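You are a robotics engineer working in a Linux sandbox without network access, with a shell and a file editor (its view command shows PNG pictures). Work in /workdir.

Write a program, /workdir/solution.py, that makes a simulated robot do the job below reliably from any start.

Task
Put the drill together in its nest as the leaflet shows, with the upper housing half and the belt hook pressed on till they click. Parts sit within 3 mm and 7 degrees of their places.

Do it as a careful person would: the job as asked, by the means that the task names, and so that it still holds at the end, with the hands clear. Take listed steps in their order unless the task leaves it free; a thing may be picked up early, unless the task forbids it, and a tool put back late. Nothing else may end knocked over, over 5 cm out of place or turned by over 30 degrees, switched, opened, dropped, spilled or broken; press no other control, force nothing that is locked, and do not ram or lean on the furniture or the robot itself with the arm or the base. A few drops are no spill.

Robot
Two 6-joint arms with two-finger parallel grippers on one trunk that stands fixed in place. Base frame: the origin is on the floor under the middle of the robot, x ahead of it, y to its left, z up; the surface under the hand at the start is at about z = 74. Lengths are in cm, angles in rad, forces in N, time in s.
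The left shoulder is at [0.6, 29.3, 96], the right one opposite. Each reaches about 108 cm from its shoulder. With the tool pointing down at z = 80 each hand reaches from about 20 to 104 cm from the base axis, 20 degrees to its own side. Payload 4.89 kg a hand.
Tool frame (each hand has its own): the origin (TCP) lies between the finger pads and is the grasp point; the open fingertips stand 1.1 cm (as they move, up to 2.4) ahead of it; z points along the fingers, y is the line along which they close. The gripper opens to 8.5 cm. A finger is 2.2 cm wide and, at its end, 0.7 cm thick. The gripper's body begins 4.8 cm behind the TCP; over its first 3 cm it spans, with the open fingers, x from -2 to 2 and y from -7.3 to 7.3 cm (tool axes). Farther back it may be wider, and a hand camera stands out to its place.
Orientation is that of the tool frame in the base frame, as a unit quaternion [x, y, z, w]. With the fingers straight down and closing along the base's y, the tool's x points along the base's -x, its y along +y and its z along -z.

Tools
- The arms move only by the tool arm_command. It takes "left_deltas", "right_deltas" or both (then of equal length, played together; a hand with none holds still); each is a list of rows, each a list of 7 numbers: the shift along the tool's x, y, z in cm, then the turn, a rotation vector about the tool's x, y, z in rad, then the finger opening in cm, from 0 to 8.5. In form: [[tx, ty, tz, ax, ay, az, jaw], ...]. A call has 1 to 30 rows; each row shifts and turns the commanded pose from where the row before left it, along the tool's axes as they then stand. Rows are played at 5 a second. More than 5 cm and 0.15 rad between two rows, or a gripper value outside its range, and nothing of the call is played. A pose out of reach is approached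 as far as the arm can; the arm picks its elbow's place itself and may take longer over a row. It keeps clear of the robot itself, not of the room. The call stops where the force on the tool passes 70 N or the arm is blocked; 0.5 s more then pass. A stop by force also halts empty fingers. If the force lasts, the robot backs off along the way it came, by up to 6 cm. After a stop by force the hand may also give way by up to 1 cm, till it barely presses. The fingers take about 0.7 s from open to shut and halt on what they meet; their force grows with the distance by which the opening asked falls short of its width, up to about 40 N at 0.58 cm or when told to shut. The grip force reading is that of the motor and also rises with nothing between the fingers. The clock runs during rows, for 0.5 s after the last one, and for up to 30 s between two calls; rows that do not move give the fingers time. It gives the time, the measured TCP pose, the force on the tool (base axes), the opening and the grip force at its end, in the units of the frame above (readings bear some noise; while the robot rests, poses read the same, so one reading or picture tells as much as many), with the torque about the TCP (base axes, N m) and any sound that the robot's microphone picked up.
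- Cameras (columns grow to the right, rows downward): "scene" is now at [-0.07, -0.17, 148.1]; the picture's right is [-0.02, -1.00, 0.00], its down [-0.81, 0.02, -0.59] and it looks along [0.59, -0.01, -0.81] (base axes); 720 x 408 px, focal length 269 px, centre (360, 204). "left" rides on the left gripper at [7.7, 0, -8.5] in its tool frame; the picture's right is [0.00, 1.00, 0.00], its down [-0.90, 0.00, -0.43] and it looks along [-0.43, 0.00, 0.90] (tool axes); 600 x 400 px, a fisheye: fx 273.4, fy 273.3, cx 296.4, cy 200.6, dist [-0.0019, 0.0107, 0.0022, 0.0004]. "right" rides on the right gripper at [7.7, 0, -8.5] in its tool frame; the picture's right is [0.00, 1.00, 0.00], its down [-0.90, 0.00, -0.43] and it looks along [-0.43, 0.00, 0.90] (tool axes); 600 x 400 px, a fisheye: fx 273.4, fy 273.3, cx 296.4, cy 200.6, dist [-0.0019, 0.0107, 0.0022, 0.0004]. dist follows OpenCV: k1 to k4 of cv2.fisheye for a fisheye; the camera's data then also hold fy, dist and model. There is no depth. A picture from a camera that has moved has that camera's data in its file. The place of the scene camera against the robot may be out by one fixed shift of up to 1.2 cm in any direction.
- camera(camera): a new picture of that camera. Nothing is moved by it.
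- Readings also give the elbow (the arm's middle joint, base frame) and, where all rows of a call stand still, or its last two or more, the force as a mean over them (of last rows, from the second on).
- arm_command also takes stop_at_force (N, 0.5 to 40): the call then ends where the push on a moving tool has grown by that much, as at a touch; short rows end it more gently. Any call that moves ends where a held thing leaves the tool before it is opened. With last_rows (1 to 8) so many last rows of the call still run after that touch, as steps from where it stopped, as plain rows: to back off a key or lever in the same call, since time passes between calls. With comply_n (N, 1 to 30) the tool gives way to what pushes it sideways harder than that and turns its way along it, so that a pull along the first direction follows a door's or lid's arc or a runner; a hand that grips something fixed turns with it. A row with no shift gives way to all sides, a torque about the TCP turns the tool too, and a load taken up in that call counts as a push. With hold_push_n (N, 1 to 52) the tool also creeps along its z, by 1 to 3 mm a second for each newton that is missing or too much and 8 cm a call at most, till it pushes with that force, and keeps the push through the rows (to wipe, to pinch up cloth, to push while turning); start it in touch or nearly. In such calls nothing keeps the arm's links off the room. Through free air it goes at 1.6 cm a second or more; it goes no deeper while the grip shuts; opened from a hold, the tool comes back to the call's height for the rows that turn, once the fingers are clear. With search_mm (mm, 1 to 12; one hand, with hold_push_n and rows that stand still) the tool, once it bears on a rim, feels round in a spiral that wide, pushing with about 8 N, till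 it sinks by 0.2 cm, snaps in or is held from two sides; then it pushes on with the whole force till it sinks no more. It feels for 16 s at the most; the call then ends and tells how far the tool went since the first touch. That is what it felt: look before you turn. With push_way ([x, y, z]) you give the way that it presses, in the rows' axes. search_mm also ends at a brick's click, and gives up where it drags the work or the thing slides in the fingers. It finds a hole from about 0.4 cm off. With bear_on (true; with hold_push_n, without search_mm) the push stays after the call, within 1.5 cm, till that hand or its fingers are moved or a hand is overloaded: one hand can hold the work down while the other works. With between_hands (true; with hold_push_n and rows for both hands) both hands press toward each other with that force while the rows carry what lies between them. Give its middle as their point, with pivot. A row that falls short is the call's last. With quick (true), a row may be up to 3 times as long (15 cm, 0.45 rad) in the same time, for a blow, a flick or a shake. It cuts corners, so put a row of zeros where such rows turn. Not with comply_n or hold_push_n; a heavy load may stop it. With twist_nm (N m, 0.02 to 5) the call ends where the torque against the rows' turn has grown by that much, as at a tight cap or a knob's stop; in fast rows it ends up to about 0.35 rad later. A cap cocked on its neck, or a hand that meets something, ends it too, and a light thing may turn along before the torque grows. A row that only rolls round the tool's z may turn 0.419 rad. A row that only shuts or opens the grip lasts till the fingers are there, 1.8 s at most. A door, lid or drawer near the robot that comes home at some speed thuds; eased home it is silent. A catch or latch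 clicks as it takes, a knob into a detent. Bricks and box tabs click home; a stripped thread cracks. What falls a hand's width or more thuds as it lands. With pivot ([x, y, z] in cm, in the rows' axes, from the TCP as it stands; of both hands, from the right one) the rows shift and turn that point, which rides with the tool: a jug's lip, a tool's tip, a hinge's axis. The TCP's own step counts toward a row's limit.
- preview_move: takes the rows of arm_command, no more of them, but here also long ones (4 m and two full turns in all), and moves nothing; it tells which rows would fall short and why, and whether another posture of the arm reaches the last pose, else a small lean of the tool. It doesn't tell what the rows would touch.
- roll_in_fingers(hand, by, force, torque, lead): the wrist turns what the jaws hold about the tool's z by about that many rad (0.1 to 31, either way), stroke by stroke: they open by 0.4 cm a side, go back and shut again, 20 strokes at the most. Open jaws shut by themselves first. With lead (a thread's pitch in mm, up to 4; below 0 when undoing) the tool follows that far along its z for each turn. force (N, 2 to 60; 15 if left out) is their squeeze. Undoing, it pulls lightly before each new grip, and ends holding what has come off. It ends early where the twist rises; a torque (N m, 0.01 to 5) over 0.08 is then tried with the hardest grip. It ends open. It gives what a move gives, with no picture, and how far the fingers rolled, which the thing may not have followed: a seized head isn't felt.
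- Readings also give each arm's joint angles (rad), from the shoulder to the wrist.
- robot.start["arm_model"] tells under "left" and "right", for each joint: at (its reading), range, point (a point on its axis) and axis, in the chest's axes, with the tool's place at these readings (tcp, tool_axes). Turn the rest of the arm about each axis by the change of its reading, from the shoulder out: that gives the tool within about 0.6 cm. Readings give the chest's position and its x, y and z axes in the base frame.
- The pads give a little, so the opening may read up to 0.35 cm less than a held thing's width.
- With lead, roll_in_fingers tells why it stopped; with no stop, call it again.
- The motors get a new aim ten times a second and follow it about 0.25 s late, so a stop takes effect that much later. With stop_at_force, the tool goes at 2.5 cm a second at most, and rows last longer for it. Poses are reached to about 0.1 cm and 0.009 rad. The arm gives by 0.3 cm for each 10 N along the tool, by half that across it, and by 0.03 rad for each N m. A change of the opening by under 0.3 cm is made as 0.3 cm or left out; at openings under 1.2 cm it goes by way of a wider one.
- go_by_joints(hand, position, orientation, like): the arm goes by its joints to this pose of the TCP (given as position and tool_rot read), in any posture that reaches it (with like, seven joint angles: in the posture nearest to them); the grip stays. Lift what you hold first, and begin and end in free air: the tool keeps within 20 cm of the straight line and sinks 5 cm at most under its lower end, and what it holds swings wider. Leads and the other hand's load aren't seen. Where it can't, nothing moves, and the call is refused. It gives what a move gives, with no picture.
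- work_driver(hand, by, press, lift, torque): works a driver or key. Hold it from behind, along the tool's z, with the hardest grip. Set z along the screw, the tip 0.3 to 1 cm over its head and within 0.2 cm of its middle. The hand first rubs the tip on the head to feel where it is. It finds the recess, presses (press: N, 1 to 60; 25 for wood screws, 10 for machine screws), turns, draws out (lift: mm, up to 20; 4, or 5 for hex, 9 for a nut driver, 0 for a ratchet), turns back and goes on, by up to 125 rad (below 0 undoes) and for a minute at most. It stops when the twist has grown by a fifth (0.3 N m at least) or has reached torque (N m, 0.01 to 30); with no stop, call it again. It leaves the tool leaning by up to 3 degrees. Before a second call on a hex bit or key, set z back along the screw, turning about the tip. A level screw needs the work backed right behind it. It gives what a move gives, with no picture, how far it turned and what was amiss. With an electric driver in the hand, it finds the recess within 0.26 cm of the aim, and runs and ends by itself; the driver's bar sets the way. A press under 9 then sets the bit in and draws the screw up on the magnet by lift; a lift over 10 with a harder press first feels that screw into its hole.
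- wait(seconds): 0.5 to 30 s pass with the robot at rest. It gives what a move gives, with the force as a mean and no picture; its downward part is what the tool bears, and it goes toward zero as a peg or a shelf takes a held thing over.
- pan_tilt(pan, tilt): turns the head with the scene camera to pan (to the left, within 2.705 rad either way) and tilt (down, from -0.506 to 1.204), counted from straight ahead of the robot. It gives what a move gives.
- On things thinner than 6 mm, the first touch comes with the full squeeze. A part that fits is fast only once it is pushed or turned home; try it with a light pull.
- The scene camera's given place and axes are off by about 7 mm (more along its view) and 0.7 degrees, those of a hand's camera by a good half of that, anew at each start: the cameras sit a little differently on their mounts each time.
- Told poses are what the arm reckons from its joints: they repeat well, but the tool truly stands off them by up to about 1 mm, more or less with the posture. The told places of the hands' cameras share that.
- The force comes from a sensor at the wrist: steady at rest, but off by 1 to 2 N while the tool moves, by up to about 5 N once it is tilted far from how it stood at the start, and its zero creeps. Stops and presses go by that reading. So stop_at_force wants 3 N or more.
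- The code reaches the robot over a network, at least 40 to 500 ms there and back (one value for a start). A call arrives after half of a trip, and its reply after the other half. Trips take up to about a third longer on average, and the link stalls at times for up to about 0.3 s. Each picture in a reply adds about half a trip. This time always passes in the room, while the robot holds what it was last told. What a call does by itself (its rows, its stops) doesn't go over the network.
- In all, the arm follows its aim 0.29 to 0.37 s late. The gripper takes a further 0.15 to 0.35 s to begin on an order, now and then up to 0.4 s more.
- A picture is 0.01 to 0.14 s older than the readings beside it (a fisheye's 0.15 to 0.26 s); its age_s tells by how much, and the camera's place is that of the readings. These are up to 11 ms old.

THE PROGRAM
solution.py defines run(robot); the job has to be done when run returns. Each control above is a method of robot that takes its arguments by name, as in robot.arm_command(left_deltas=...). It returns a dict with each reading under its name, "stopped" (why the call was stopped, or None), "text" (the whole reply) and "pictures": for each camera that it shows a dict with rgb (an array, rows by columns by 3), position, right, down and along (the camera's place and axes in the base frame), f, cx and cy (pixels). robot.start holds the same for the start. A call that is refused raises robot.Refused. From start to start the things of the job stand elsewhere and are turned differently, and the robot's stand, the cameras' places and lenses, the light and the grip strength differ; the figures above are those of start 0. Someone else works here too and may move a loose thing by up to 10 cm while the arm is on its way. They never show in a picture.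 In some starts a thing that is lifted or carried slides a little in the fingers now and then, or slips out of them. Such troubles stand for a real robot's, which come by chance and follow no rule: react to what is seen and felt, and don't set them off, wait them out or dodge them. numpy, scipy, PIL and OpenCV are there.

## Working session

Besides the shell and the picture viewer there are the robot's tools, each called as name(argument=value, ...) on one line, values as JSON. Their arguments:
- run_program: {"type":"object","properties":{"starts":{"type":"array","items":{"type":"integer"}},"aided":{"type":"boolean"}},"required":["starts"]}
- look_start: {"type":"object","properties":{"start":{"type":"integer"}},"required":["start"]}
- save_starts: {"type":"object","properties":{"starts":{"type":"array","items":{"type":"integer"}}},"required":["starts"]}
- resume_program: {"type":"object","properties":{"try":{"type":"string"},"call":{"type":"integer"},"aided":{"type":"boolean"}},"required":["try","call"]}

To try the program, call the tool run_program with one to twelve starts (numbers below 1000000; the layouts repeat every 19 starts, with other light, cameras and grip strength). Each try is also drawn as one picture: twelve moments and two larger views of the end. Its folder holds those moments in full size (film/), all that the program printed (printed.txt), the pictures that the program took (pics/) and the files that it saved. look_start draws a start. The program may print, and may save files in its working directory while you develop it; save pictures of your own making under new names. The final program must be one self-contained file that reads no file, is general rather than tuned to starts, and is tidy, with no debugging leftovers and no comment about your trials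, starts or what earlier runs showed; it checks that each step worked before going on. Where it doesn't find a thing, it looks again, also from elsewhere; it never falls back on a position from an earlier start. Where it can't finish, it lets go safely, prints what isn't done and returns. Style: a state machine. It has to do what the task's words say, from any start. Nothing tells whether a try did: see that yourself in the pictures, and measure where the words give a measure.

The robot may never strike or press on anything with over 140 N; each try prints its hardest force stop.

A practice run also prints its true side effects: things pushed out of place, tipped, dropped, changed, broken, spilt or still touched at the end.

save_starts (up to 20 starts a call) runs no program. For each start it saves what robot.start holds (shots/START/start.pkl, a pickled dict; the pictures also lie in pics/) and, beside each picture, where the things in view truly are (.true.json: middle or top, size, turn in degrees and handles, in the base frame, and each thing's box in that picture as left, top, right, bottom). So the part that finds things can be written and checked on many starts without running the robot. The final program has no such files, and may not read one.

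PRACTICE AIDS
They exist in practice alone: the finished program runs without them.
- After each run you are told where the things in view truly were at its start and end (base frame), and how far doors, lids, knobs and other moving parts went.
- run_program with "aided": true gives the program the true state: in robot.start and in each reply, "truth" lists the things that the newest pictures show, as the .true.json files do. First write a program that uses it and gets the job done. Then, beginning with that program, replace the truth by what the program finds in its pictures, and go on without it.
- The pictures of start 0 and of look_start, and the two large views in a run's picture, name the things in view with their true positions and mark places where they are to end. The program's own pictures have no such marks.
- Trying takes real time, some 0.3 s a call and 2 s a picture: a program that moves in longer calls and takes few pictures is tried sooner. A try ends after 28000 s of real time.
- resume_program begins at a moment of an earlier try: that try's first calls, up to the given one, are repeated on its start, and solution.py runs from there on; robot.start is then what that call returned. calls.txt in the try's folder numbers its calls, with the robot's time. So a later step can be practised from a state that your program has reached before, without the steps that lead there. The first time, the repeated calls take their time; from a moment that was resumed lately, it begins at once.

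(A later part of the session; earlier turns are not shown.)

```bash
cd /workdir && ls runs | tail -5 && cat runs/014_start0/trace.txt | cut -c1-220 | head -80
```

```text
012_start16
012_start17
012_start18
013_start0
014_start0
   NEW 1 {"right joints allow a turn about the tool's z of": [3.84, -2.094]}
   NEW 2 {"left joints allow a turn about the tool's z of": [3.491, -2.443]}
   NEW 3 {'taken': ''}
   NEW 4 {"left joints allow a turn about the tool's z of": [3.316, -2.618]}
   NEW 5 {'taken': ''}
   NEW 6 {"left joints allow a turn about the tool's z of": [2.793, -3.142]}
   NEW 7 {'taken': ''}
   NEW 8 {"left joints allow a turn about the tool's z of": [2.269, -3.665]}
   NEW 9 {'taken': ''}
   NEW 10 {"left joints allow a turn about the tool's z of": [2.094, -3.84]}
   NEW 11 {"right joints allow a turn about the tool's z of": [3.84, -2.094]}
   NEW 12 {'taken': ''}
   NEW 13 {"right joints allow a turn about the tool's z of": [3.491, -2.443]}
   NEW 14 {'taken': ''}
   NEW 15 {"right joints allow a turn about the tool's z of": [2.967, -2.967]}
   NEW 16 {'taken': ''}
   NEW 17 {"right joints allow a turn about the tool's z of": [2.793, -3.316]}
   NEW 18 {'taken': ''}
 18 survey lower quality=0.85 merits=[113.73  51.91] | e-t[ 0.03  0.06 -0.04] t0
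 18 survey upper quality=1.00 merits=[130.72   4.76] | e-t[0.1  0.09 0.04] t0
 18 survey drive quality=0.67 merits=[45.32 28.9 ] | e-t[-0.08  0.15 -0.15] t12
 18 survey termina quality=0.85 merits=[8.56 4.74] | e-t[ 0.17 -0.01 -0.12] t0
 18 survey gear quality=0.82 merits=[3.16 0.41] | e-t[ 0.15  0.01 -0.09] t0
 18 survey speed quality=0.82 merits=[10.77  5.34] | e-t[0.1  0.08 0.02] t0
 18 survey reversi quality=0.59 merits=[1.89 0.45] | e-t[ 0.18  0.   -0.24] t0
 18 survey belt quality=0.70 merits=[8.86 6.64] | e-t[ 0.07 -0.02  0.04] t0
 18 survey motor quality=0.63 merits=[8.84 6.72] | e-t[ 0.14  0.03 -0.13] t0
 18 survey lamp quality=0.60 merits=[2.04 0.54] | e-t[ 0.09  0.03 -0.05] t0
 18 choose lamp
   NEW 19 {"right joints allow a turn about the tool's z of": [2.269, -3.665]}
   NEW 20 {'taken': ''}
   NEW 21 {"right joints allow a turn about the tool's z of": [4.363, -1.571]}
   NEW 22 {'taken': ''}
 22 measure lamp quality=0.83 share=0.84 | e-t[ 0.13  0.05 -0.01] t0
   NEW 23 {"right joints allow a turn about the tool's z of": [3.84, -2.094]}
   NEW 24 {'taken': ''}
 24 relook lamp distance=0.02 angle=1.00 quality=0.78 share=0.68 | e-t[ 0.1   0.06 -0.01] t0
   NEW 25 {"right joints allow a turn about the tool's z of": [3.84, -2.094]}
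   NEW 26 {"right joints allow a turn about the tool's z of": [3.84, -2.094]}
   NEW 27 {"right joints allow a turn about the tool's z of": [3.84, -2.094]}
   NEW 28 {"right joints allow a turn about the tool's z of": [3.84, -2.094]}
   NEW 29 {"right joints allow a turn about the tool's z of": [3.84, -2.094]}
 29 grasp lamp miss=[0.04 0.   0.01] width=1.39 want=1.35 force=34.40
   NEW 30 {"right joints allow a turn about the tool's z of": [3.84, -2.094]}
   NEW 31 {"right joints allow a turn about the tool's z of": [3.84, -2.094]}
   NEW 32 {'taken': ''}
 32 in hand lamp moved=[0.06 0.   0.01] turned=0.27 quality=0.68 share=0.77 free=[-0.34  0.01  0.83] freeturn=9.63 q2=0.66 | e-t[ 0.11 -0.01 -0.03] t1
   NEW 33 {"right joints allow a turn about the tool's z of": [2.443, -3.491]}
   NEW 34 {'taken': ''}
 34 in hand lamp moved=[0.09 0.   0.  ] turned=0.13 quality=0.81 share=0.78 free=[-0.18 -0.    0.56] freeturn=4.55 q2=0.85 | e-t[-0.04 -0.01  0.14] t2
   NEW 35 {"right joints allow a turn about the tool's z of": [2.443, -3.665]}
   NEW 36 {"right joints allow a turn about the tool's z of": [2.443, -3.491]}
   NEW 37 {"right joints allow a turn about the tool's z of": [2.443, -3.491]}
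   NEW 38 {"right joints allow a turn about the tool's z of": [2.443, -3.491]}
 38 entry lamp miss=[-0.03 -0.    0.05]
   NEW 39 {"right joints allow a turn about the tool's z of": [2.443, -3.491], 'stopped in row 5 (right hand)': "the force on the tool changed by as much as was asked; the commanded pose now lies on the row's line, as fa
 39 touch lamp left=0.16 stopped=True force=[-0.2 -0.6  1. ]
   NEW 40 {"right joints allow a turn about the tool's z of": [2.443, -3.491]}
   NEW 41 {"right joints allow a turn about the tool's z of": [2.443, -3.491]}
   NEW 42 {"right joints allow a turn about the tool's z of": [2.443, -3.491]}
 42 choose lower
   NEW 43 {"right joints allow a turn about the tool's z of": [3.84, -2.094]}
   NEW 44 {"left joints allow a turn about the tool's z of": [3.316, -2.793]}
   NEW 45 {'taken': ''}
   NEW 46 {"left joints allow a turn about the tool's z of": [0.698, -5.411]}
   NEW 47 {'taken': ''}
 47 measure lower quality=0.91 share=1.00 | e-t[ 0.01  0.04 -0.  ] t0
   NEW 48 {"left joints allow a turn about the tool's z of": [2.967, -2.967]}
   NEW 49 {'taken': ''}
 49 relook lower distance=0.03 angle=0.03 quality=0.90 share=1.00 | e-t[ 0.03  0.02 -0.  ] t0
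   NEW 50 {"left joints allow a turn about the tool's z of": [2.967, -2.967]}
   NEW 51 {"left joints allow a turn about the tool's z of": [2.967, -2.967]}
   NEW 52 {"left joints allow a turn about the tool's z of": [2.967, -2.967]}
   NEW 53 {"left joints allow a turn about the tool's z of": [2.967, -2.967]}
   NEW 54 {"left joints allow a turn about the tool's z of": [2.967, -2.967]}
 54 grasp lower miss=[-0.05 -0.02  0.02] width=4.28 want=4.06 force=39.80
   NEW 55 {"left joints allow a turn about the tool's z of": [2.967, -2.967]}
   NEW 56 {"left joints allow a turn about the tool's z of": [2.967, -2.967]}
   NEW 57 {'taken': ''}
 57 in hand lower moved=[-0.    0.09 -0.  ] turned=0.45 quality=0.67 share=0.67 free=[-0.03  0.    0.  ] freeturn=-0.53 q2=0.54 | e-t[ 0.01 -0.05 -0.02] t1
```

```bash
cd /workdir && wc -l src/*.py dev/*.py && cat src/a_geometry.py src/b_models.py
```

```text
   320 src/a_geometry.py
   203 src/b_models.py
   250 src/c_vision.py
   244 src/d_search.py
   192 src/e_arms.py
   201 src/f_parts.py
   173 src/g_plans.py
   293 src/h_work.py
   218 src/i_job.py
    55 dev/ba.py
     5 dev/build.py
    20 dev/cal.py
    34 dev/col.py
    12 dev/e1.py
    16 dev/e2.py
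    31 dev/e3.py
    28 dev/e4.py
    40 dev/e5.py
    36 dev/e6.py
    19 dev/e7.py
    27 dev/geo.py
    87 dev/lib.py
    24 dev/m_ctl.py
    15 dev/m_drive.py
    21 dev/m_fing.py
    11 dev/m_hook.py
    23 dev/m_house.py
    21 dev/m_nest.py
    46 dev/m_small.py
    26 dev/m_upper.py
    56 dev/meas.py
    13 dev/mont.py
    54 dev/spy.py
    10 dev/survey.py
    27 dev/sweep.py
     3 dev/t1.py
    11 dev/t2.py
     8 dev/t3.py
    10 dev/t4.py
     6 dev/t5.py
     6 dev/t6.py
    20 dev/tclose.py
    18 dev/tfind.py
    16 dev/tfix.py
    25 dev/tplan.py
    71 dev/x1.py
     4 dev/x2.py
    51 dev/x_base.py
  3100 total
import enum
import functools
import itertools

import cv2
import numpy as np
from scipy.spatial.transform import Rotation

# ----------------------------------------------------------------------------
# Geometry. Lengths are in cm; a pose is a 4 x 4 matrix.
# ----------------------------------------------------------------------------

UP = np.array([0.0, 0.0, 1.0])
TABLE = 74.0


def unit(v):
    v = np.asarray(v, float)
    return v / (np.linalg.norm(v, axis=-1, keepdims=True) + 1e-12)


def pose_of(position=(0, 0, 0), rotation=None):
    pose = np.eye(4)
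    pose[:3, 3] = position
    if rotation is not None:
        pose[:3, :3] = rotation
    return pose


def shift(x=0.0, y=0.0, z=0.0):
    return pose_of((x, y, z))


def turn(axis, degrees):
    """The turn about a coordinate axis ("x", "y" or "z") as a pose."""
    i = "xyz".index(axis)
    j, k = (i + 1) % 3, (i + 2) % 3
    cos, sin = np.cos(np.radians(degrees)), np.sin(np.radians(degrees))
    pose = np.eye(4)
    pose[j, j], pose[j, k], pose[k, j], pose[k, k] = cos, -sin, sin, cos
    return pose


def spin(vector):
    return Rotation.from_rotvec(vector).as_matrix()


def inverse(pose):
    return np.linalg.inv(pose)


def carry(pose, points):
    """The points moved by a pose, or by each of a stack of poses."""
    points = np.asarray(points)
    if pose.ndim == 2:
        return points @ pose[:3, :3].T + pose[:3, 3]
    return points @ pose[:, :3, :3].transpose(0, 2, 1) + pose[:, None, :3, 3]


def nudged(pose, step):
    """The pose shifted by step[:3] and turned about its origin by step[3:]."""
    return pose_of(pose[:3, 3] + step[:3], spin(step[3:]) @ pose[:3, :3])


def step_between(old, new):
    """The step that nudges one pose into another."""
    change = Rotation.from_matrix(new[:3, :3] @ old[:3, :3].T)
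    return np.r_[new[:3, 3] - old[:3, 3], change.as_rotvec()]


def apart(a, b):
    """The distance and the angle in degrees between two poses."""
    step = step_between(a, b)
    return np.linalg.norm(step[:3]), np.degrees(np.linalg.norm(step[3:]))


def between(a, b, count):
    """Evenly spaced poses from a to b, without a."""
    step = step_between(a, b)
    return [nudged(a, step * (i + 1) / count) for i in range(count)]


def heading(vector):
    return np.degrees(np.arctan2(vector[1], vector[0]))


def leeway(xy, z, tilt, yaw):
    """Standard deviations of a step, with the angles given in degrees."""
    return np.r_[xy, xy, z, np.radians([tilt, tilt, yaw])]


# ----------------------------------------------------------------------------
# Shapes: unions of convex solids, with the edges and colours that they show.
# ----------------------------------------------------------------------------

class Solid:
    """A convex solid between two rings of corners."""

    def __init__(self, low, high, colour, smooth=False, shown=True, rings=(True, True)):
        low, high = np.array(low, float), np.array(high, float)
        self.colour, self.shown = colour, shown
        self.corners = np.vstack([low, high])
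        count = len(low)
        self.faces = [low, high] + [
            np.array([low[i - 1], low[i], high[i], high[i - 1]]) for i in range(count)]
        middle = self.corners.mean(0)
        normals = unit([np.cross(f, np.roll(f, -1, 0)).sum(0) for f in self.faces])
        centres = np.array([f.mean(0) for f in self.faces])
        self.normals = normals * np.sign(((centres - middle) * normals).sum(1))[:, None]
        self.offsets = (centres * self.normals).sum(1)
        self.edges = []
        for i in range(count):
            side, beside = self.normals[2 + i], self.normals[2 + (i + 1) % count]
            self.edges.append((low[i], high[i], side, beside, smooth))
            self.edges += [(ring[i - 1], ring[i], self.normals[end], side, False)
                           for end, ring in enumerate((low, high)) if rings[end]]


def prism(outline, start, end, colour, axis=2, **kind):
    """A convex outline drawn out along a coordinate axis."""
    outline = np.array(outline, float)
    return Solid(np.insert(outline, axis, start, 1), np.insert(outline, axis, end, 1),
                 colour, **kind)


def rectangle(xs, ys):
    return [(xs[0], ys[0]), (xs[1], ys[0]), (xs[1], ys[1]), (xs[0], ys[1])]


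def box(xs, ys, zs, colour, **kind):
    return prism(rectangle(xs, ys), *zs, colour, **kind)


def about(half, middle=0.0):
    return middle - half, middle + half


def circle(radius, middle=(0, 0), count=16):
    angles = (np.arange(count) + 0.5) * 2 * np.pi / count
    return np.c_[np.cos(angles), np.sin(angles)] * radius + middle


def cone(xs, radii, colour, middle=(0, 0), **kind):
    """A round piece along the x axis."""
    rings = [np.insert(circle(r, middle, 24), 0, x, 1) for x, r in zip(xs, radii)]
    return Solid(*rings, colour, smooth=True, **kind)


def line(points, z=None, closed=False, facing=UP):
    """Edges along a line that is seen from one side."""
    points = np.array(points, float)
    if z is not None:
        points = np.insert(points, 2, z, 1)
    facing = np.array(facing, float)
    ends = np.roll(points, -1, 0)
    pairs = list(zip(points, ends))[:None if closed else -1]
    return [(a, b, facing, facing, False) for a, b in pairs]


def strip(points, width, z):
    """The two edges of a wall's top, from its middle line."""
    points = np.array(points, float)
    normals = unit(np.diff(points, axis=0))[:, ::-1] * [1, -1]
    before, after = np.vstack([normals[:1], normals]), np.vstack([normals, normals[-1:]])
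    mitres = (before + after) / (1 + (before * after).sum(1, keepdims=True))
    return line(points + mitres * width / 2, z) + line(points - mitres * width / 2, z)


def frame(xs, ys, width, z):
    """The edges of the top of a rectangular wall, from its inside."""
    outer = rectangle(np.add(xs, (-width, width)), np.add(ys, (-width, width)))
    return line(rectangle(xs, ys), z, True) + line(outer, z, True)


def loft(axis, stations, power, colours, seams=(), base=0.0, **kind):
    """A shell over the plane z = base, through arches given as (place along the axis,
    from, to, height). Only the arches named in seams show as edges."""
    angles = np.linspace(0, np.pi, 11)
    across = np.sign(np.cos(angles)) * abs(np.cos(angles)) ** (2 / power)
    rise = abs(np.sin(angles)) ** (2 / power)
    arches = [np.insert(np.c_[(a + b + (b - a) * across) / 2, base + height * rise], axis, place, 1)
              for place, a, b, height in stations]
    return [Solid(arches[i], arches[i + 1], colour, smooth=True,
                  rings=(i in seams, i + 1 in seams and i + 2 == len(arches)), **kind)
            for i, colour in enumerate(colours)]


class Shape:
    """Solids and further lines, sampled into edge points and surface points."""

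    def __init__(self, solids, lines=(), spacing=0.2, patch=None):
        self.solids, self.spacing = solids, spacing
        most = max(len(s.offsets) for s in solids)
        self.planes = np.zeros((len(solids), most, 4))
        self.planes[:, :, 3] = -1e3
        for planes, solid in zip(self.planes, solids):
            planes[:len(solid.offsets)] = np.c_[solid.normals, -solid.offsets]
        self.corners = np.vstack([s.corners for s in solids])
        self.low, self.high = self.corners.min(0), self.corners.max(0)
        self.middle = (self.low + self.high) / 2
        self.radius = np.linalg.norm(self.corners, axis=1).max()
        self.colours = sorted({s.colour for s in solids})
        self._sample_edges(lines, spacing)
        self._sample_surface(patch or 1.5 * spacing)
        self.probes = np.vstack([self.corners, self.points, self.skin])
        self._trace_faces()

    def depths(self, points):
        """How far each point is outside each solid (below 0: inside)."""
        flat = self.planes.reshape(-1, 4)
        heights = points @ flat[:, :3].T + flat[:, 3]
        return heights.reshape(len(points), *self.planes.shape[:2]).max(2)

    def gap_to(self, points, most):
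        """How near the nearest of the points is, up to `most`."""
        near = points[((points > self.low - most) & (points < self.high + most)).all(1)]
        return min(self.depths(near).min(), most) if len(near) else most

    def _sample_edges(self, lines, spacing):
        edges = [(*e, i) for i, s in enumerate(self.solids) if s.shown for e in s.edges]
        edges += [(*e, -1) for e in lines]
        starts, ends, first, second, smooth, owner = map(np.array, zip(*edges))
        self.segments = np.stack([starts, ends], 1)
        lengths = np.linalg.norm(ends - starts, axis=1)
        counts = np.round(lengths / spacing).astype(int).clip(1)
        index = np.repeat(np.arange(len(edges)), counts)
        share = np.concatenate([(np.arange(n) + 0.5) / n for n in counts])
        points = starts[index] + share[:, None] * (ends - starts)[index]
        bare = self.depths(points + 0.02 * unit(first + second)[index]).min(1) > 0
        keep = (bare | (owner[index] < 0)) & (lengths[index] > 0.12)
        self.index, self.share, self.points = index[keep], share[keep], points[keep]
        self.tangents = unit(ends - starts)[self.index]
        self.first, self.second = first[self.index], second[self.index]
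        self.smooth, self.owner = smooth[self.index], owner[self.index]

    def _sample_surface(self, patch):
        rows = []
        for solid in self.solids:
            for face, normal in zip(solid.faces, solid.normals):
                sides = np.roll(face, -1, 0) - face
                along = unit(sides[np.linalg.norm(sides, axis=1).argmax()])
                axes = np.array([along, np.cross(normal, along)])
                flat = (face - face[0]) @ axes.T
                low, size = flat.min(0), np.ptp(flat, axis=0)
                counts = np.round(size / patch).astype(int).clip(1)
                cells = np.indices(counts).reshape(2, -1).T + 0.5
                points = face[0] + (low + cells * size / counts) @ axes
                within = (points @ solid.normals.T - solid.offsets).max(1) < 0.01
                rows += [(*p, *normal, size.prod() / counts.prod(),
                          self.colours.index(solid.colour)) for p in points[within]]
        rows = np.array(rows)
        rows = rows[self.depths(rows[:, :3] + 0.005 * rows[:, 3:6]).min(1) > 0]
        self.skin, self.skin_normals = rows[:, :3], rows[:, 3:6]
        self.skin_areas, self.skin_colours = rows[:, 6], rows[:, 7].astype(int)

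    def _trace_faces(self):
        outlines, self.face_planes, self.face_colours = [], [], []
        for solid in self.solids:
            for face, normal, offset in zip(solid.faces, solid.normals, solid.offsets):
                outlines.append(np.vstack([
                    np.linspace(a, b, int(np.linalg.norm(b - a) / 1.5) + 1, endpoint=False)
                    for a, b in zip(face, np.roll(face, -1, 0))]))
                self.face_planes.append(np.r_[normal, -offset])
                self.face_colours.append(solid.colour)
        self.face_points, self.face_planes = np.vstack(outlines), np.array(self.face_planes)
        self.face_starts = np.cumsum([0] + [len(o) for o in outlines])

    def hides(self, points, eye, margin=0.0):
        """Which points a solid hides from the eye, all in the shape's frame."""
        if not len(points):
            return np.zeros(0, bool)
        flat = self.planes.reshape(-1, 4).astype(np.float32)
        near = points.astype(np.float32) @ flat[:, :3].T + (flat[:, 3] + 0.015 - margin)
        far = np.float32(eye) @ flat[:, :3].T + (flat[:, 3] + 0.015 - margin)
        slope = near - far
        crossing = near / np.where(abs(slope) < 1e-6, 1e-6, slope)
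        size = (len(points), *self.planes.shape[:2])
        enter = np.where(near > 0, np.where(far > 0, 2, crossing), 0).reshape(size).max(2)
        leave = np.where(far > 0, crossing, 1).reshape(size).min(2)
        return (enter < leave).any(1)

    def edges_seen(self, eye):
        """The indices of the edge points that show from the eye."""
        sight = unit(eye - self.points)
        a, b = (sight * self.first).sum(1), (sight * self.second).sum(1)
        seen = np.flatnonzero(np.where(self.smooth, a * b < 0, np.maximum(a, b) > 0.03))
        solid = self.owner[seen] >= 0
        hidden = np.zeros(len(seen), bool)
        hidden[solid] = self.hides(self.points[seen[solid]], eye)
        hidden[~solid] = self.hides(self.points[seen[~solid]], eye, -0.12)
        return seen[~hidden]

    def skin_seen(self, eye):
        """The surface points that show from the eye: indices and apparent areas."""
        facing = (unit(eye - self.skin) * self.skin_normals).sum(1)
        seen = np.flatnonzero(facing > 0.1)
        seen = seen[~self.hides(self.skin[seen] + 0.01 * self.skin_normals[seen], eye)]
        return seen, facing[seen] * self.skin_areas[seen]


    def marks(self, eye, count=None):
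        """Rows of point, weight and colour for what shows from the eye: the surface
        points, the edge points, and points a little further along those edges."""
        skin, areas = self.skin_seen(eye)
        edges = self.edges_seen(eye)
        lengths = self.spacing * np.linalg.norm(
            np.cross(self.tangents[edges], unit(eye - self.points[edges])), axis=1)
        if count:
            (skin, areas), (edges, lengths) = (
                (index[np.searchsorted(np.cumsum(weights), (np.arange(count) + 0.5) / count * weights.sum())],
                 np.full(count, weights.sum() / count)) if len(index) else (np.zeros(count, int), np.zeros(count))
                for index, weights in ((skin, areas), (edges, lengths)))
        return [np.float32(rows) for rows in (
            np.c_[self.skin[skin], areas, self.skin_colours[skin]], np.c_[self.points[edges], lengths],
            self.points[edges] + 0.05 * self.tangents[edges])]

    @functools.lru_cache(maxsize=None)
    def marks_towards(self, direction):
        count = 48 if self.radius < 5 else 128
        return self.marks(self.middle + unit(direction) * (15 + 1.5 * self.radius), count)
# ----------------------------------------------------------------------------
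# Models of the hand, the fixtures and the parts.
# ----------------------------------------------------------------------------

def finger_reach(opening):
    """How far the fingertips stand ahead of the TCP; they swing out as they close."""
    return np.sqrt(5.715 ** 2 - (opening / 2 - 0.6) ** 2) - 3.28


def hand_solids(opening):
    half, tip = opening / 2, finger_reach(opening)
    solids = [prism([(-3.4, -12), (-4.2, -7.5), (-2.2, -4.7), (2.2, -4.7), (4.2, -7.5), (3.4, -12)],
                    -2.1, 2.1, "black", axis=0)]
    for s in (-1, 1):
        solids += [
            box(about(1.1), sorted((s * half, s * (half + 0.66))), (tip - 3.74, tip), "black"),
            prism([(s * (half + 0.7), tip - 0.5), (s * (half + 1.35), tip - 0.7),
                   (s * (half + 1.5), tip - 3.75), (s * (half + 0.7), tip - 3.75)], -0.8, 0.8, "black", axis=0),
            prism([(s * (half + 0.2), tip - 3.7), (s * (half + 1.4), tip - 3.4), (s * 2.2, -7.2),
                   (s * 0.7, -7.2)], -2, 2, "black", axis=0),
            prism([(s * (half + 1.0), tip - 3.7), (s * (half + 3.0), tip - 3.8), (s * 7.0, -8),
                   (s * 5.2, -8)], -1.6, 1.6, "black", axis=0)]
    return solids


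@functools.lru_cache(maxsize=None)
def hand_shape(opening):
    """The gripper with its camera and wrist, for keeping clear of things."""
    bulk = [prism(circle(4.2, count=8), -30, -9.5, "black"),
            box((3, 9.8), about(1.5), (-11.8, -8.2), "black"),
            box((-5.6, -3), about(1.8), (-12, -8.4), "black")]
    return Shape(hand_solids(opening) + bulk, spacing=0.5, patch=2.5)


def pads_shape(opening):
    """The fingers with the edges of their pads, which the camera always has in sight."""
    solids = hand_solids(opening)
    for i, solid in enumerate(solids):
        solid.shown = i in (1, 5)
    return Shape([s for s in solids if s.corners[:, 0].max() > 1], spacing=0.15, patch=3)


def leaflet_shape():
    return Shape([prism([(-9.65, 0), (9.65, 0), (3.8, 26.5)], -21, 21, "paper", axis=0)],
                 spacing=1.0, patch=2.0)


def post(axis, face, side, middle, half):
    """A post of the nest: its chamfered face stands at `face`, its back towards `side`."""
    outline = [(face, 0.7), (face, 4.57), (face + 0.4 * side, 5.18),
               (face + 0.81 * side, 5.18), (face + 0.81 * side, 0.7)]
    return prism(outline, *about(half, middle), "cream", axis=axis)


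def walls(xs, ys, top, width=0.22):
    """The four walls of a pocket on the tray, from its inside."""
    wide = np.add(xs, (-width, width))
    sides = [(wide, (ys[0] - width, ys[0])), (wide, (ys[1], ys[1] + width)),
             ((wide[0], xs[0]), ys), ((xs[1], wide[1]), ys)]
    return [box(*side, (0.5, top), "cream") for side in sides]


def saddle(xs, middle, radius, axis_height, floor):
    """A half ring on a block, which bears the drive unit."""
    angles = np.radians(np.linspace(-172, -8, 6))
    ring = np.c_[np.cos(angles), np.sin(angles)]
    inner, outer = (ring * r + (middle, axis_height) for r in (radius, radius + 0.8))
    pieces = [prism([inner[i], inner[i + 1], outer[i + 1], outer[i]], *xs, "cream", axis=0)
              for i in range(5)]
    return pieces + [box(xs, about(2.25, middle), (floor, axis_height - radius), "cream")]


BENCH = ((-63, 69), (-35, 37))
PLATES = [((-9.2, 15.19), (-11.29, 12.32), 0.7, "plate"),
          ((18, 44.96), (-10.68, -0.3), 0.52, "cream"),
          ((19.69, 41.27), (3.92, 11.1), 0.52, "cream")]


def fixture_shape():
    """The nest, the tray and the cradle, which are bolted down together."""
    solids = [box(xs, ys, (0, top), colour) for xs, ys, top, colour in PLATES]
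    solids += [box(about(0.35, x), about(0.35, y), (top, top + 0.25), "metal", shown=False)
               for xs, ys, top, _ in PLATES
               for x, y in rectangle(np.add(xs, (0.8, -0.8)), np.add(ys, (0.8, -0.8)))]
    solids += [post(1, -5.27, -1, -8.52, 0.75), post(1, 3.66, 1, -8.52, 0.75),
               post(1, -7.08, -1, 7.33, 1.0), post(0, -9.74, -1, -4.1, 0.7),
               post(0, -9.74, -1, 2.49, 0.7), post(0, 10.4, 1, -1.61, 1.0),
               post(0, 4.43, -1, 3.79, 0.61),
               box((-2.61, -0.62), (5.91, 8.7), (0.7, 1.42), "cream"),
               box((3.48, 4.09), (6.15, 8.5), (0.7, 1.69), "cream"),
               box((-23.8, -17.8), (5.4, 8.25), (0, 0.65), "cream"),
               box(about(0.93, 41.47), about(0.63, -7.95), (0.5, 1.9), "cream")]
    solids += saddle((9.8, 11), 7.33, 2.15, 4.8, 0.7)
    solids += saddle((22.3, 23.3), 7.5, 1.95, 3.6, 0.5) + saddle((36.2, 37.2), 7.5, 2.15, 3.6, 0.5)
    for xs, ys in [((20.85, 23.15), (-4.95, -2.0)), ((30.4, 32.62), (-5.5, -1.87)),
                   ((38.05, 41.92), (-3.78, -2.22)), ((26.35, 27.7), (-9.1, -7.45)),
                   ((34.18, 36.82), (-8.62, -7.92))]:
        solids += walls(xs, ys, 1.0)
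    return Shape(solids, spacing=0.5, patch=1.0)


BARREL = [(-6.2, 5.15, 8.6, 2.0), (-5.8, 4.27, 9.45, 2.52), (-4.58, 3.95, 9.74, 3.11),
          (-2, 3.86, 9.85, 3.3), (2, 3.9, 9.8, 3.2), (4.5, 4.06, 9.66, 2.95),
          (5.7, 4.24, 9.46, 2.75), (6.2, 4.46, 9.22, 2.42)]
HANDLE = [(4.2, -2.9, 2.45, 2.63), (2.85, -2.47, 1.5, 2.18), (-0.4, -3.2, 1, 2.3),
          (-3.3, -3.77, 0.22, 2.16), (-5.1, -3.96, 0.22, 2.21), (-6.5, -4.1, 1, 2.82)]
FOOT = [(-6.2, -4.05, 1.7, 2.8), (-7.05, -4.2, 3.6, 3.45), (-8.1, -4.35, 4.41, 4.0),
        (-10.14, -4.35, 4.41, 4.0)]


def lower_half_shape():
    """The open half. Its inside counts as filled up to the rims of the pockets."""
    solids = []
    for axis, stations, power in ((0, BARREL, 2.6), (1, HANDLE, 2.55), (1, FOOT, 6.2)):
        below = [(place, a, b, 0.4 - height) for place, a, b, height in stations]
        solids += loft(axis, below, power, ["orange"] * (len(below) - 1), base=-0.4, shown=False)
    rims = [[(-6.11, 8.56), (-5.71, 9.32), (-4.6, 9.6), (-2, 9.71), (0.4, 9.72)],
            [(3.2, 9.58), (4.5, 9.52), (5.7, 9.33), (6.15, 9.11)],
            [(6.15, 4.57), (5.7, 4.37), (4.5, 4.2), (0.45, 4)],
            [(-2, 3.99), (-4.51, 4.08), (-5.72, 4.38), (-6.12, 5.09)],
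            [(-2.67, 3.85), (-2.33, 2.84), (-3.3, -1.41), (-3.63, -3.3), (-3.96, -6.4),
             (-4.21, -8.11), (-4.23, -10), (-2.35, -10.02)],
            [(2.1, 3.9), (1.36, 2.84)],
            [(1.08, 1.45), (0.86, -0.39), (0.08, -3.3), (0.08, -5.12), (0.86, -6.51)],
            [(3.54, -7.16), (4.27, -8.12), (4.28, -10), (2.4, -10.01)]]
    pockets = [((-1.92, 0.34), (0.21, 3.07)), ((-2.71, -0.56), (-4.55, -0.97)),
               ((-2.45, 1.3), (-9.5, -8.01)), ((2.29, 3.54), (-9.23, -7.67)),
               ((0.6, 3.09), (9.38, 9.89))]
    lines = [e for rim in rims for e in strip(rim, 0.29, 0)]
    lines += [e for xs, ys in pockets for e in frame(xs, ys, 0.15, -0.38)]
    for pin in ((-3.87, 4.58), (-1.78, -5.65), (-3.36, -8.74)):
        solids.append(prism(circle(0.25, pin, 6), -0.4, 0.5, "orange", shown=False))
        lines += line(circle(0.39, pin, 8), 0, True)
    return Shape(solids, lines, spacing=0.25, patch=0.7)


def upper_half_shape():
    solids = loft(0, BARREL, 2.6, ["dark"] * 2 + ["orange"] * 5, seams=(2, 7))
    solids += loft(1, HANDLE, 2.55, ["orange"] + ["dark"] * 3 + ["orange"], seams=(1, 4))
    solids += loft(1, FOOT, 6.2, ["orange"] * 3, seams=(3,))
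    solids.append(box((-0.33, 0.54), (-9.31, -8.5), (3.9, 4.55), "orange"))
    stripe = [(2.85, -1.21, 0.2, 2.11), (-0.4, -1.88, -0.36, 2.3), (-3.3, -2.51, -1.05, 2.14),
              (-5.1, -2.62, -1.12, 2.1)]
    solids += loft(1, [(y, a, b, 0.2) for y, a, b, _ in stripe], 9, ["orange"] * 3, base=2.1, shown=False)
    lines = line([(a, y, z) for y, a, _, z in stripe]) + line([(b, y, z) for y, _, b, z in stripe])
    lines += line(rectangle((-0.88, 2.11), (6.53, 7.41)), 3.28, True)
    lines += line(circle(0.24, (-1.77, -5.64), 6), 2.43, True)
    lines += line(circle(0.24, (-3.38, -8.76), 6), 3.9, True)
    for x in -3.95 + 0.54 * np.arange(4):
        lines += strip([(x, 5.95), (x, 7.8)], 0.22, 3.21)
    return Shape(solids, lines, spacing=0.25, patch=0.7)


def drive_shape():
    pieces = [(-9.6, 1.8, 1.8, "black"), (-8.94, 1.8, 1.8, "metal"), (-7.37, 1.8, 1.8, "metal"),
              (-5.64, 1.8, 1.8, "metal"), (-5.3, 2.25, 2.25, "black"), (-2.78, 2.25, 2.25, "metal"),
              (-1.82, 2.25, 2.25, "black"), (-0.85, 1.79, 1.79, "metal"), (0.97, 2.52, 2.28, "black"),
              (3.3, 2.1, 2.07, "black"), (7.78, 1.6, 0.55, "metal")]
    ends = [piece[0] for piece in pieces[1:]] + [8.95]
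    return Shape([cone((x, end), (first, last), colour)
                  for (x, first, last, colour), end in zip(pieces, ends)], spacing=0.4, patch=0.8)


def trigger_shape():
    button = [(1.45, -0.9), (1.96, -0.9), (2.2, -0.66), (2.2, 1.05), (1.96, 1.29), (1.45, 1.29),
              (1.21, 1.05), (1.21, -0.66)]
    return Shape([box((-2.25, -0.22), about(1.32), about(0.93), "black"),
                  box((-1.96, -0.53), (-1.01, 0.4), (0.93, 0.96), "metal"),
                  box((-0.22, 1.21), (0.19, 0.84), about(0.15), "metal"),
                  prism(button, -0.45, 0.45, "red", smooth=True)], spacing=0.15)


def controller_shape():
    fins = [box(about(1.0), about(0.09, 0.517 * i), (0.08, 0.88), "metal") for i in range(-3, 4)]
    return Shape([box(about(1.0), about(1.7), (-0.87, -0.06), "green"),
                  box(about(1.0), about(1.68), (-0.06, 0.08), "metal")] + fins, spacing=0.2)


def terminal_shape():
    strips = [box(about(0.12, x), about(0.63), about(1.02), "gold") for x in (-1.2, -0.4, 0.4, 1.2)]
    return Shape([box(about(1.76), about(0.62), about(1.37), "blue")] + strips, spacing=0.2)


def lamp_shape():
    return Shape([box(about(0.53), about(0.675), about(0.92), "white"),
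                  box(about(0.54), about(0.31), about(0.31), "yellow")], spacing=0.12)


def selector_shape():
    return Shape([box(about(1.175), (-0.45, 0), about(0.85), "ember"),
                  box(about(0.56), (0, 0.45), about(0.28), "ember")], spacing=0.15)


def bar_shape():
    return Shape([box(about(0.49), about(0.29), about(2.74), "green"),
                  box(about(0.71), about(0.43), about(0.55), "green")], spacing=0.2)


def hook_shape():
    strap = [(-1.38, 0.56), (0.47, 0.56), (1.67, -0.56), (2.07, -0.56), (2.86, 0.08)]
    return Shape([box(about(0.84), (-2.86, -1.38), (-0.7, 0.6), "black")]
                 + [prism([a, b, (b[0], b[1] - 0.1), (a[0], a[1] - 0.1)], -0.71, 0.71, "metal", axis=0)
                    for a, b in zip(strap, strap[1:])], spacing=0.15)
```

```bash
cd /workdir && grep -v "NEW.*joints allow a turn about the tool's z of\": \[[-0-9., ]*\]}$" runs/014_start0/trace.txt | grep -v "'taken'" | cut -c1-400 | sed -n 20,70p
```

```text
 42 choose lower
 47 measure lower quality=0.91 share=1.00 | e-t[ 0.01  0.04 -0.  ] t0
 49 relook lower distance=0.03 angle=0.03 quality=0.90 share=1.00 | e-t[ 0.03  0.02 -0.  ] t0
 54 grasp lower miss=[-0.05 -0.02  0.02] width=4.28 want=4.06 force=39.80
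 57 in hand lower moved=[-0.    0.09 -0.  ] turned=0.45 quality=0.67 share=0.67 free=[-0.03  0.    0.  ] freeturn=-0.53 q2=0.54 | e-t[ 0.01 -0.05 -0.02] t1
 61 in hand lower moved=[ 0.02  0.04 -0.  ] turned=0.01 quality=0.73 share=0.67 free=[-0.01 -0.1   0.  ] freeturn=-1.05 q2=0.50 | e-t[-0.02  0.05 -0.02] t1
 61 base nest both=[ 0.03 -0.01  0.04] last=[-0.01  0.02  0.  ]
 65 entry lower miss=[ 0.01  0.01 -0.01]
   NEW 66 {"left joints allow a turn about the tool's z of": [3.316, -2.618], 'stopped in row 8 (left hand)': "the force on the tool changed by as much as was asked; the commanded pose now lies on the row's line, as far along as the tool got"}
 66 touch lower left=3.42 stopped=True force=[ 2.3  0.1 -0.7]
   NEW 67 {"left joints allow a turn about the tool's z of": [3.316, -2.618], 'the left tool went since the first touch': [0.32, 0.02, -0.96], 'stopped in row 2 (left hand)': 'it sank and bears again, or is held from two sides; the commanded pose is now the measured one'}
   STOP 67 stopped in row 2 (left hand): it sank and bears again, or is held from two sides; the commanded pose is now the measured one
 67 search lower off=[0.47 0.04 2.24] | left joints allow a turn about the tool's z of: [3.316, -2.618] the left tool went since the first touch: [0.32, 0.02, -0.96] stopped in row 2 (left hand): it sank and bears again, or is held from two sides; the commanded pose is now the measured one
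 72 in hand lower moved=[-0.02  0.03 -0.07] turned=2.31 quality=0.50 share=0.68 free=[-0.04 -0.13  0.15] freeturn=8.56 q2=0.49 | e-t[0.26 0.02 0.34] t9
 72 base nest both=[ 0.   -0.    0.04] last=[0.   0.02 0.  ]
 73 entry lower miss=[-0.03  0.   -0.06]
   NEW 74 {"left joints allow a turn about the tool's z of": [3.316, -2.618], 'stopped in row 9 (left hand)': "the force on the tool changed by as much as was asked; the commanded pose now lies on the row's line, as far along as the tool got"}
 74 touch lower left=3.18 stopped=True force=[ 2.2 -0.1  0.3]
   NEW 75 {"left joints allow a turn about the tool's z of": [3.316, -2.618], 'the left tool went since the first touch': [0.36, 0.08, -1.05], 'stopped in row 2 (left hand)': 'it sank and bears again, or is held from two sides; the commanded pose is now the measured one'}
   STOP 75 stopped in row 2 (left hand): it sank and bears again, or is held from two sides; the commanded pose is now the measured one
 75 search lower off=[0.48 0.06 2.03] | left joints allow a turn about the tool's z of: [3.316, -2.618] the left tool went since the first touch: [0.36, 0.08, -1.05] stopped in row 2 (left hand): it sank and bears again, or is held from two sides; the commanded pose is now the measured one
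## PUT_IN: the lower housing half does not go in
## RECOVER: the left arm has no free way
## RECOVER: the left arm has no free way
## RECOVER: the left arm has no free way
## RECOVER: the left arm has no free way
## RECOVER: the left arm has no free way
## RECOVER: the left arm has no free way
## RECOVER: the left arm has no free way
## RECOVER: the left arm has no free way
## RECOVER: the left arm has no free way
## RECOVER: the left arm has no free way
## RECOVER: the left arm has no free way
## RECOVER: the left arm has no free way
## RECOVER: the left arm has no free way
## RECOVER: the left arm has no free way
## RECOVER: the left arm has no free way
## RECOVER: the left arm has no free way
## RECOVER: the left arm has no free way
## RECOVER: the left arm has no free way
## RECOVER: the left arm has no free way
## RECOVER: the left arm has no free way
## RECOVER: the left arm has no free way
## RECOVER: the left arm has no free way
## RECOVER: the left arm has no free way
## RECOVER: the left arm has no free way
   NEW 104 {"left joints allow a turn about the tool's z of": [3.316, -2.618], 'stopped in row 29 (left hand)': "the force on the tool changed by as much as was asked; the commanded pose now lies on the row's line, as far along as the tool got"}
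## Not done: lower housing half, drive unit, speed trigger, motor controller, terminal block, lamp module, gear selector, reversing bar, upper housing half, belt hook.
```

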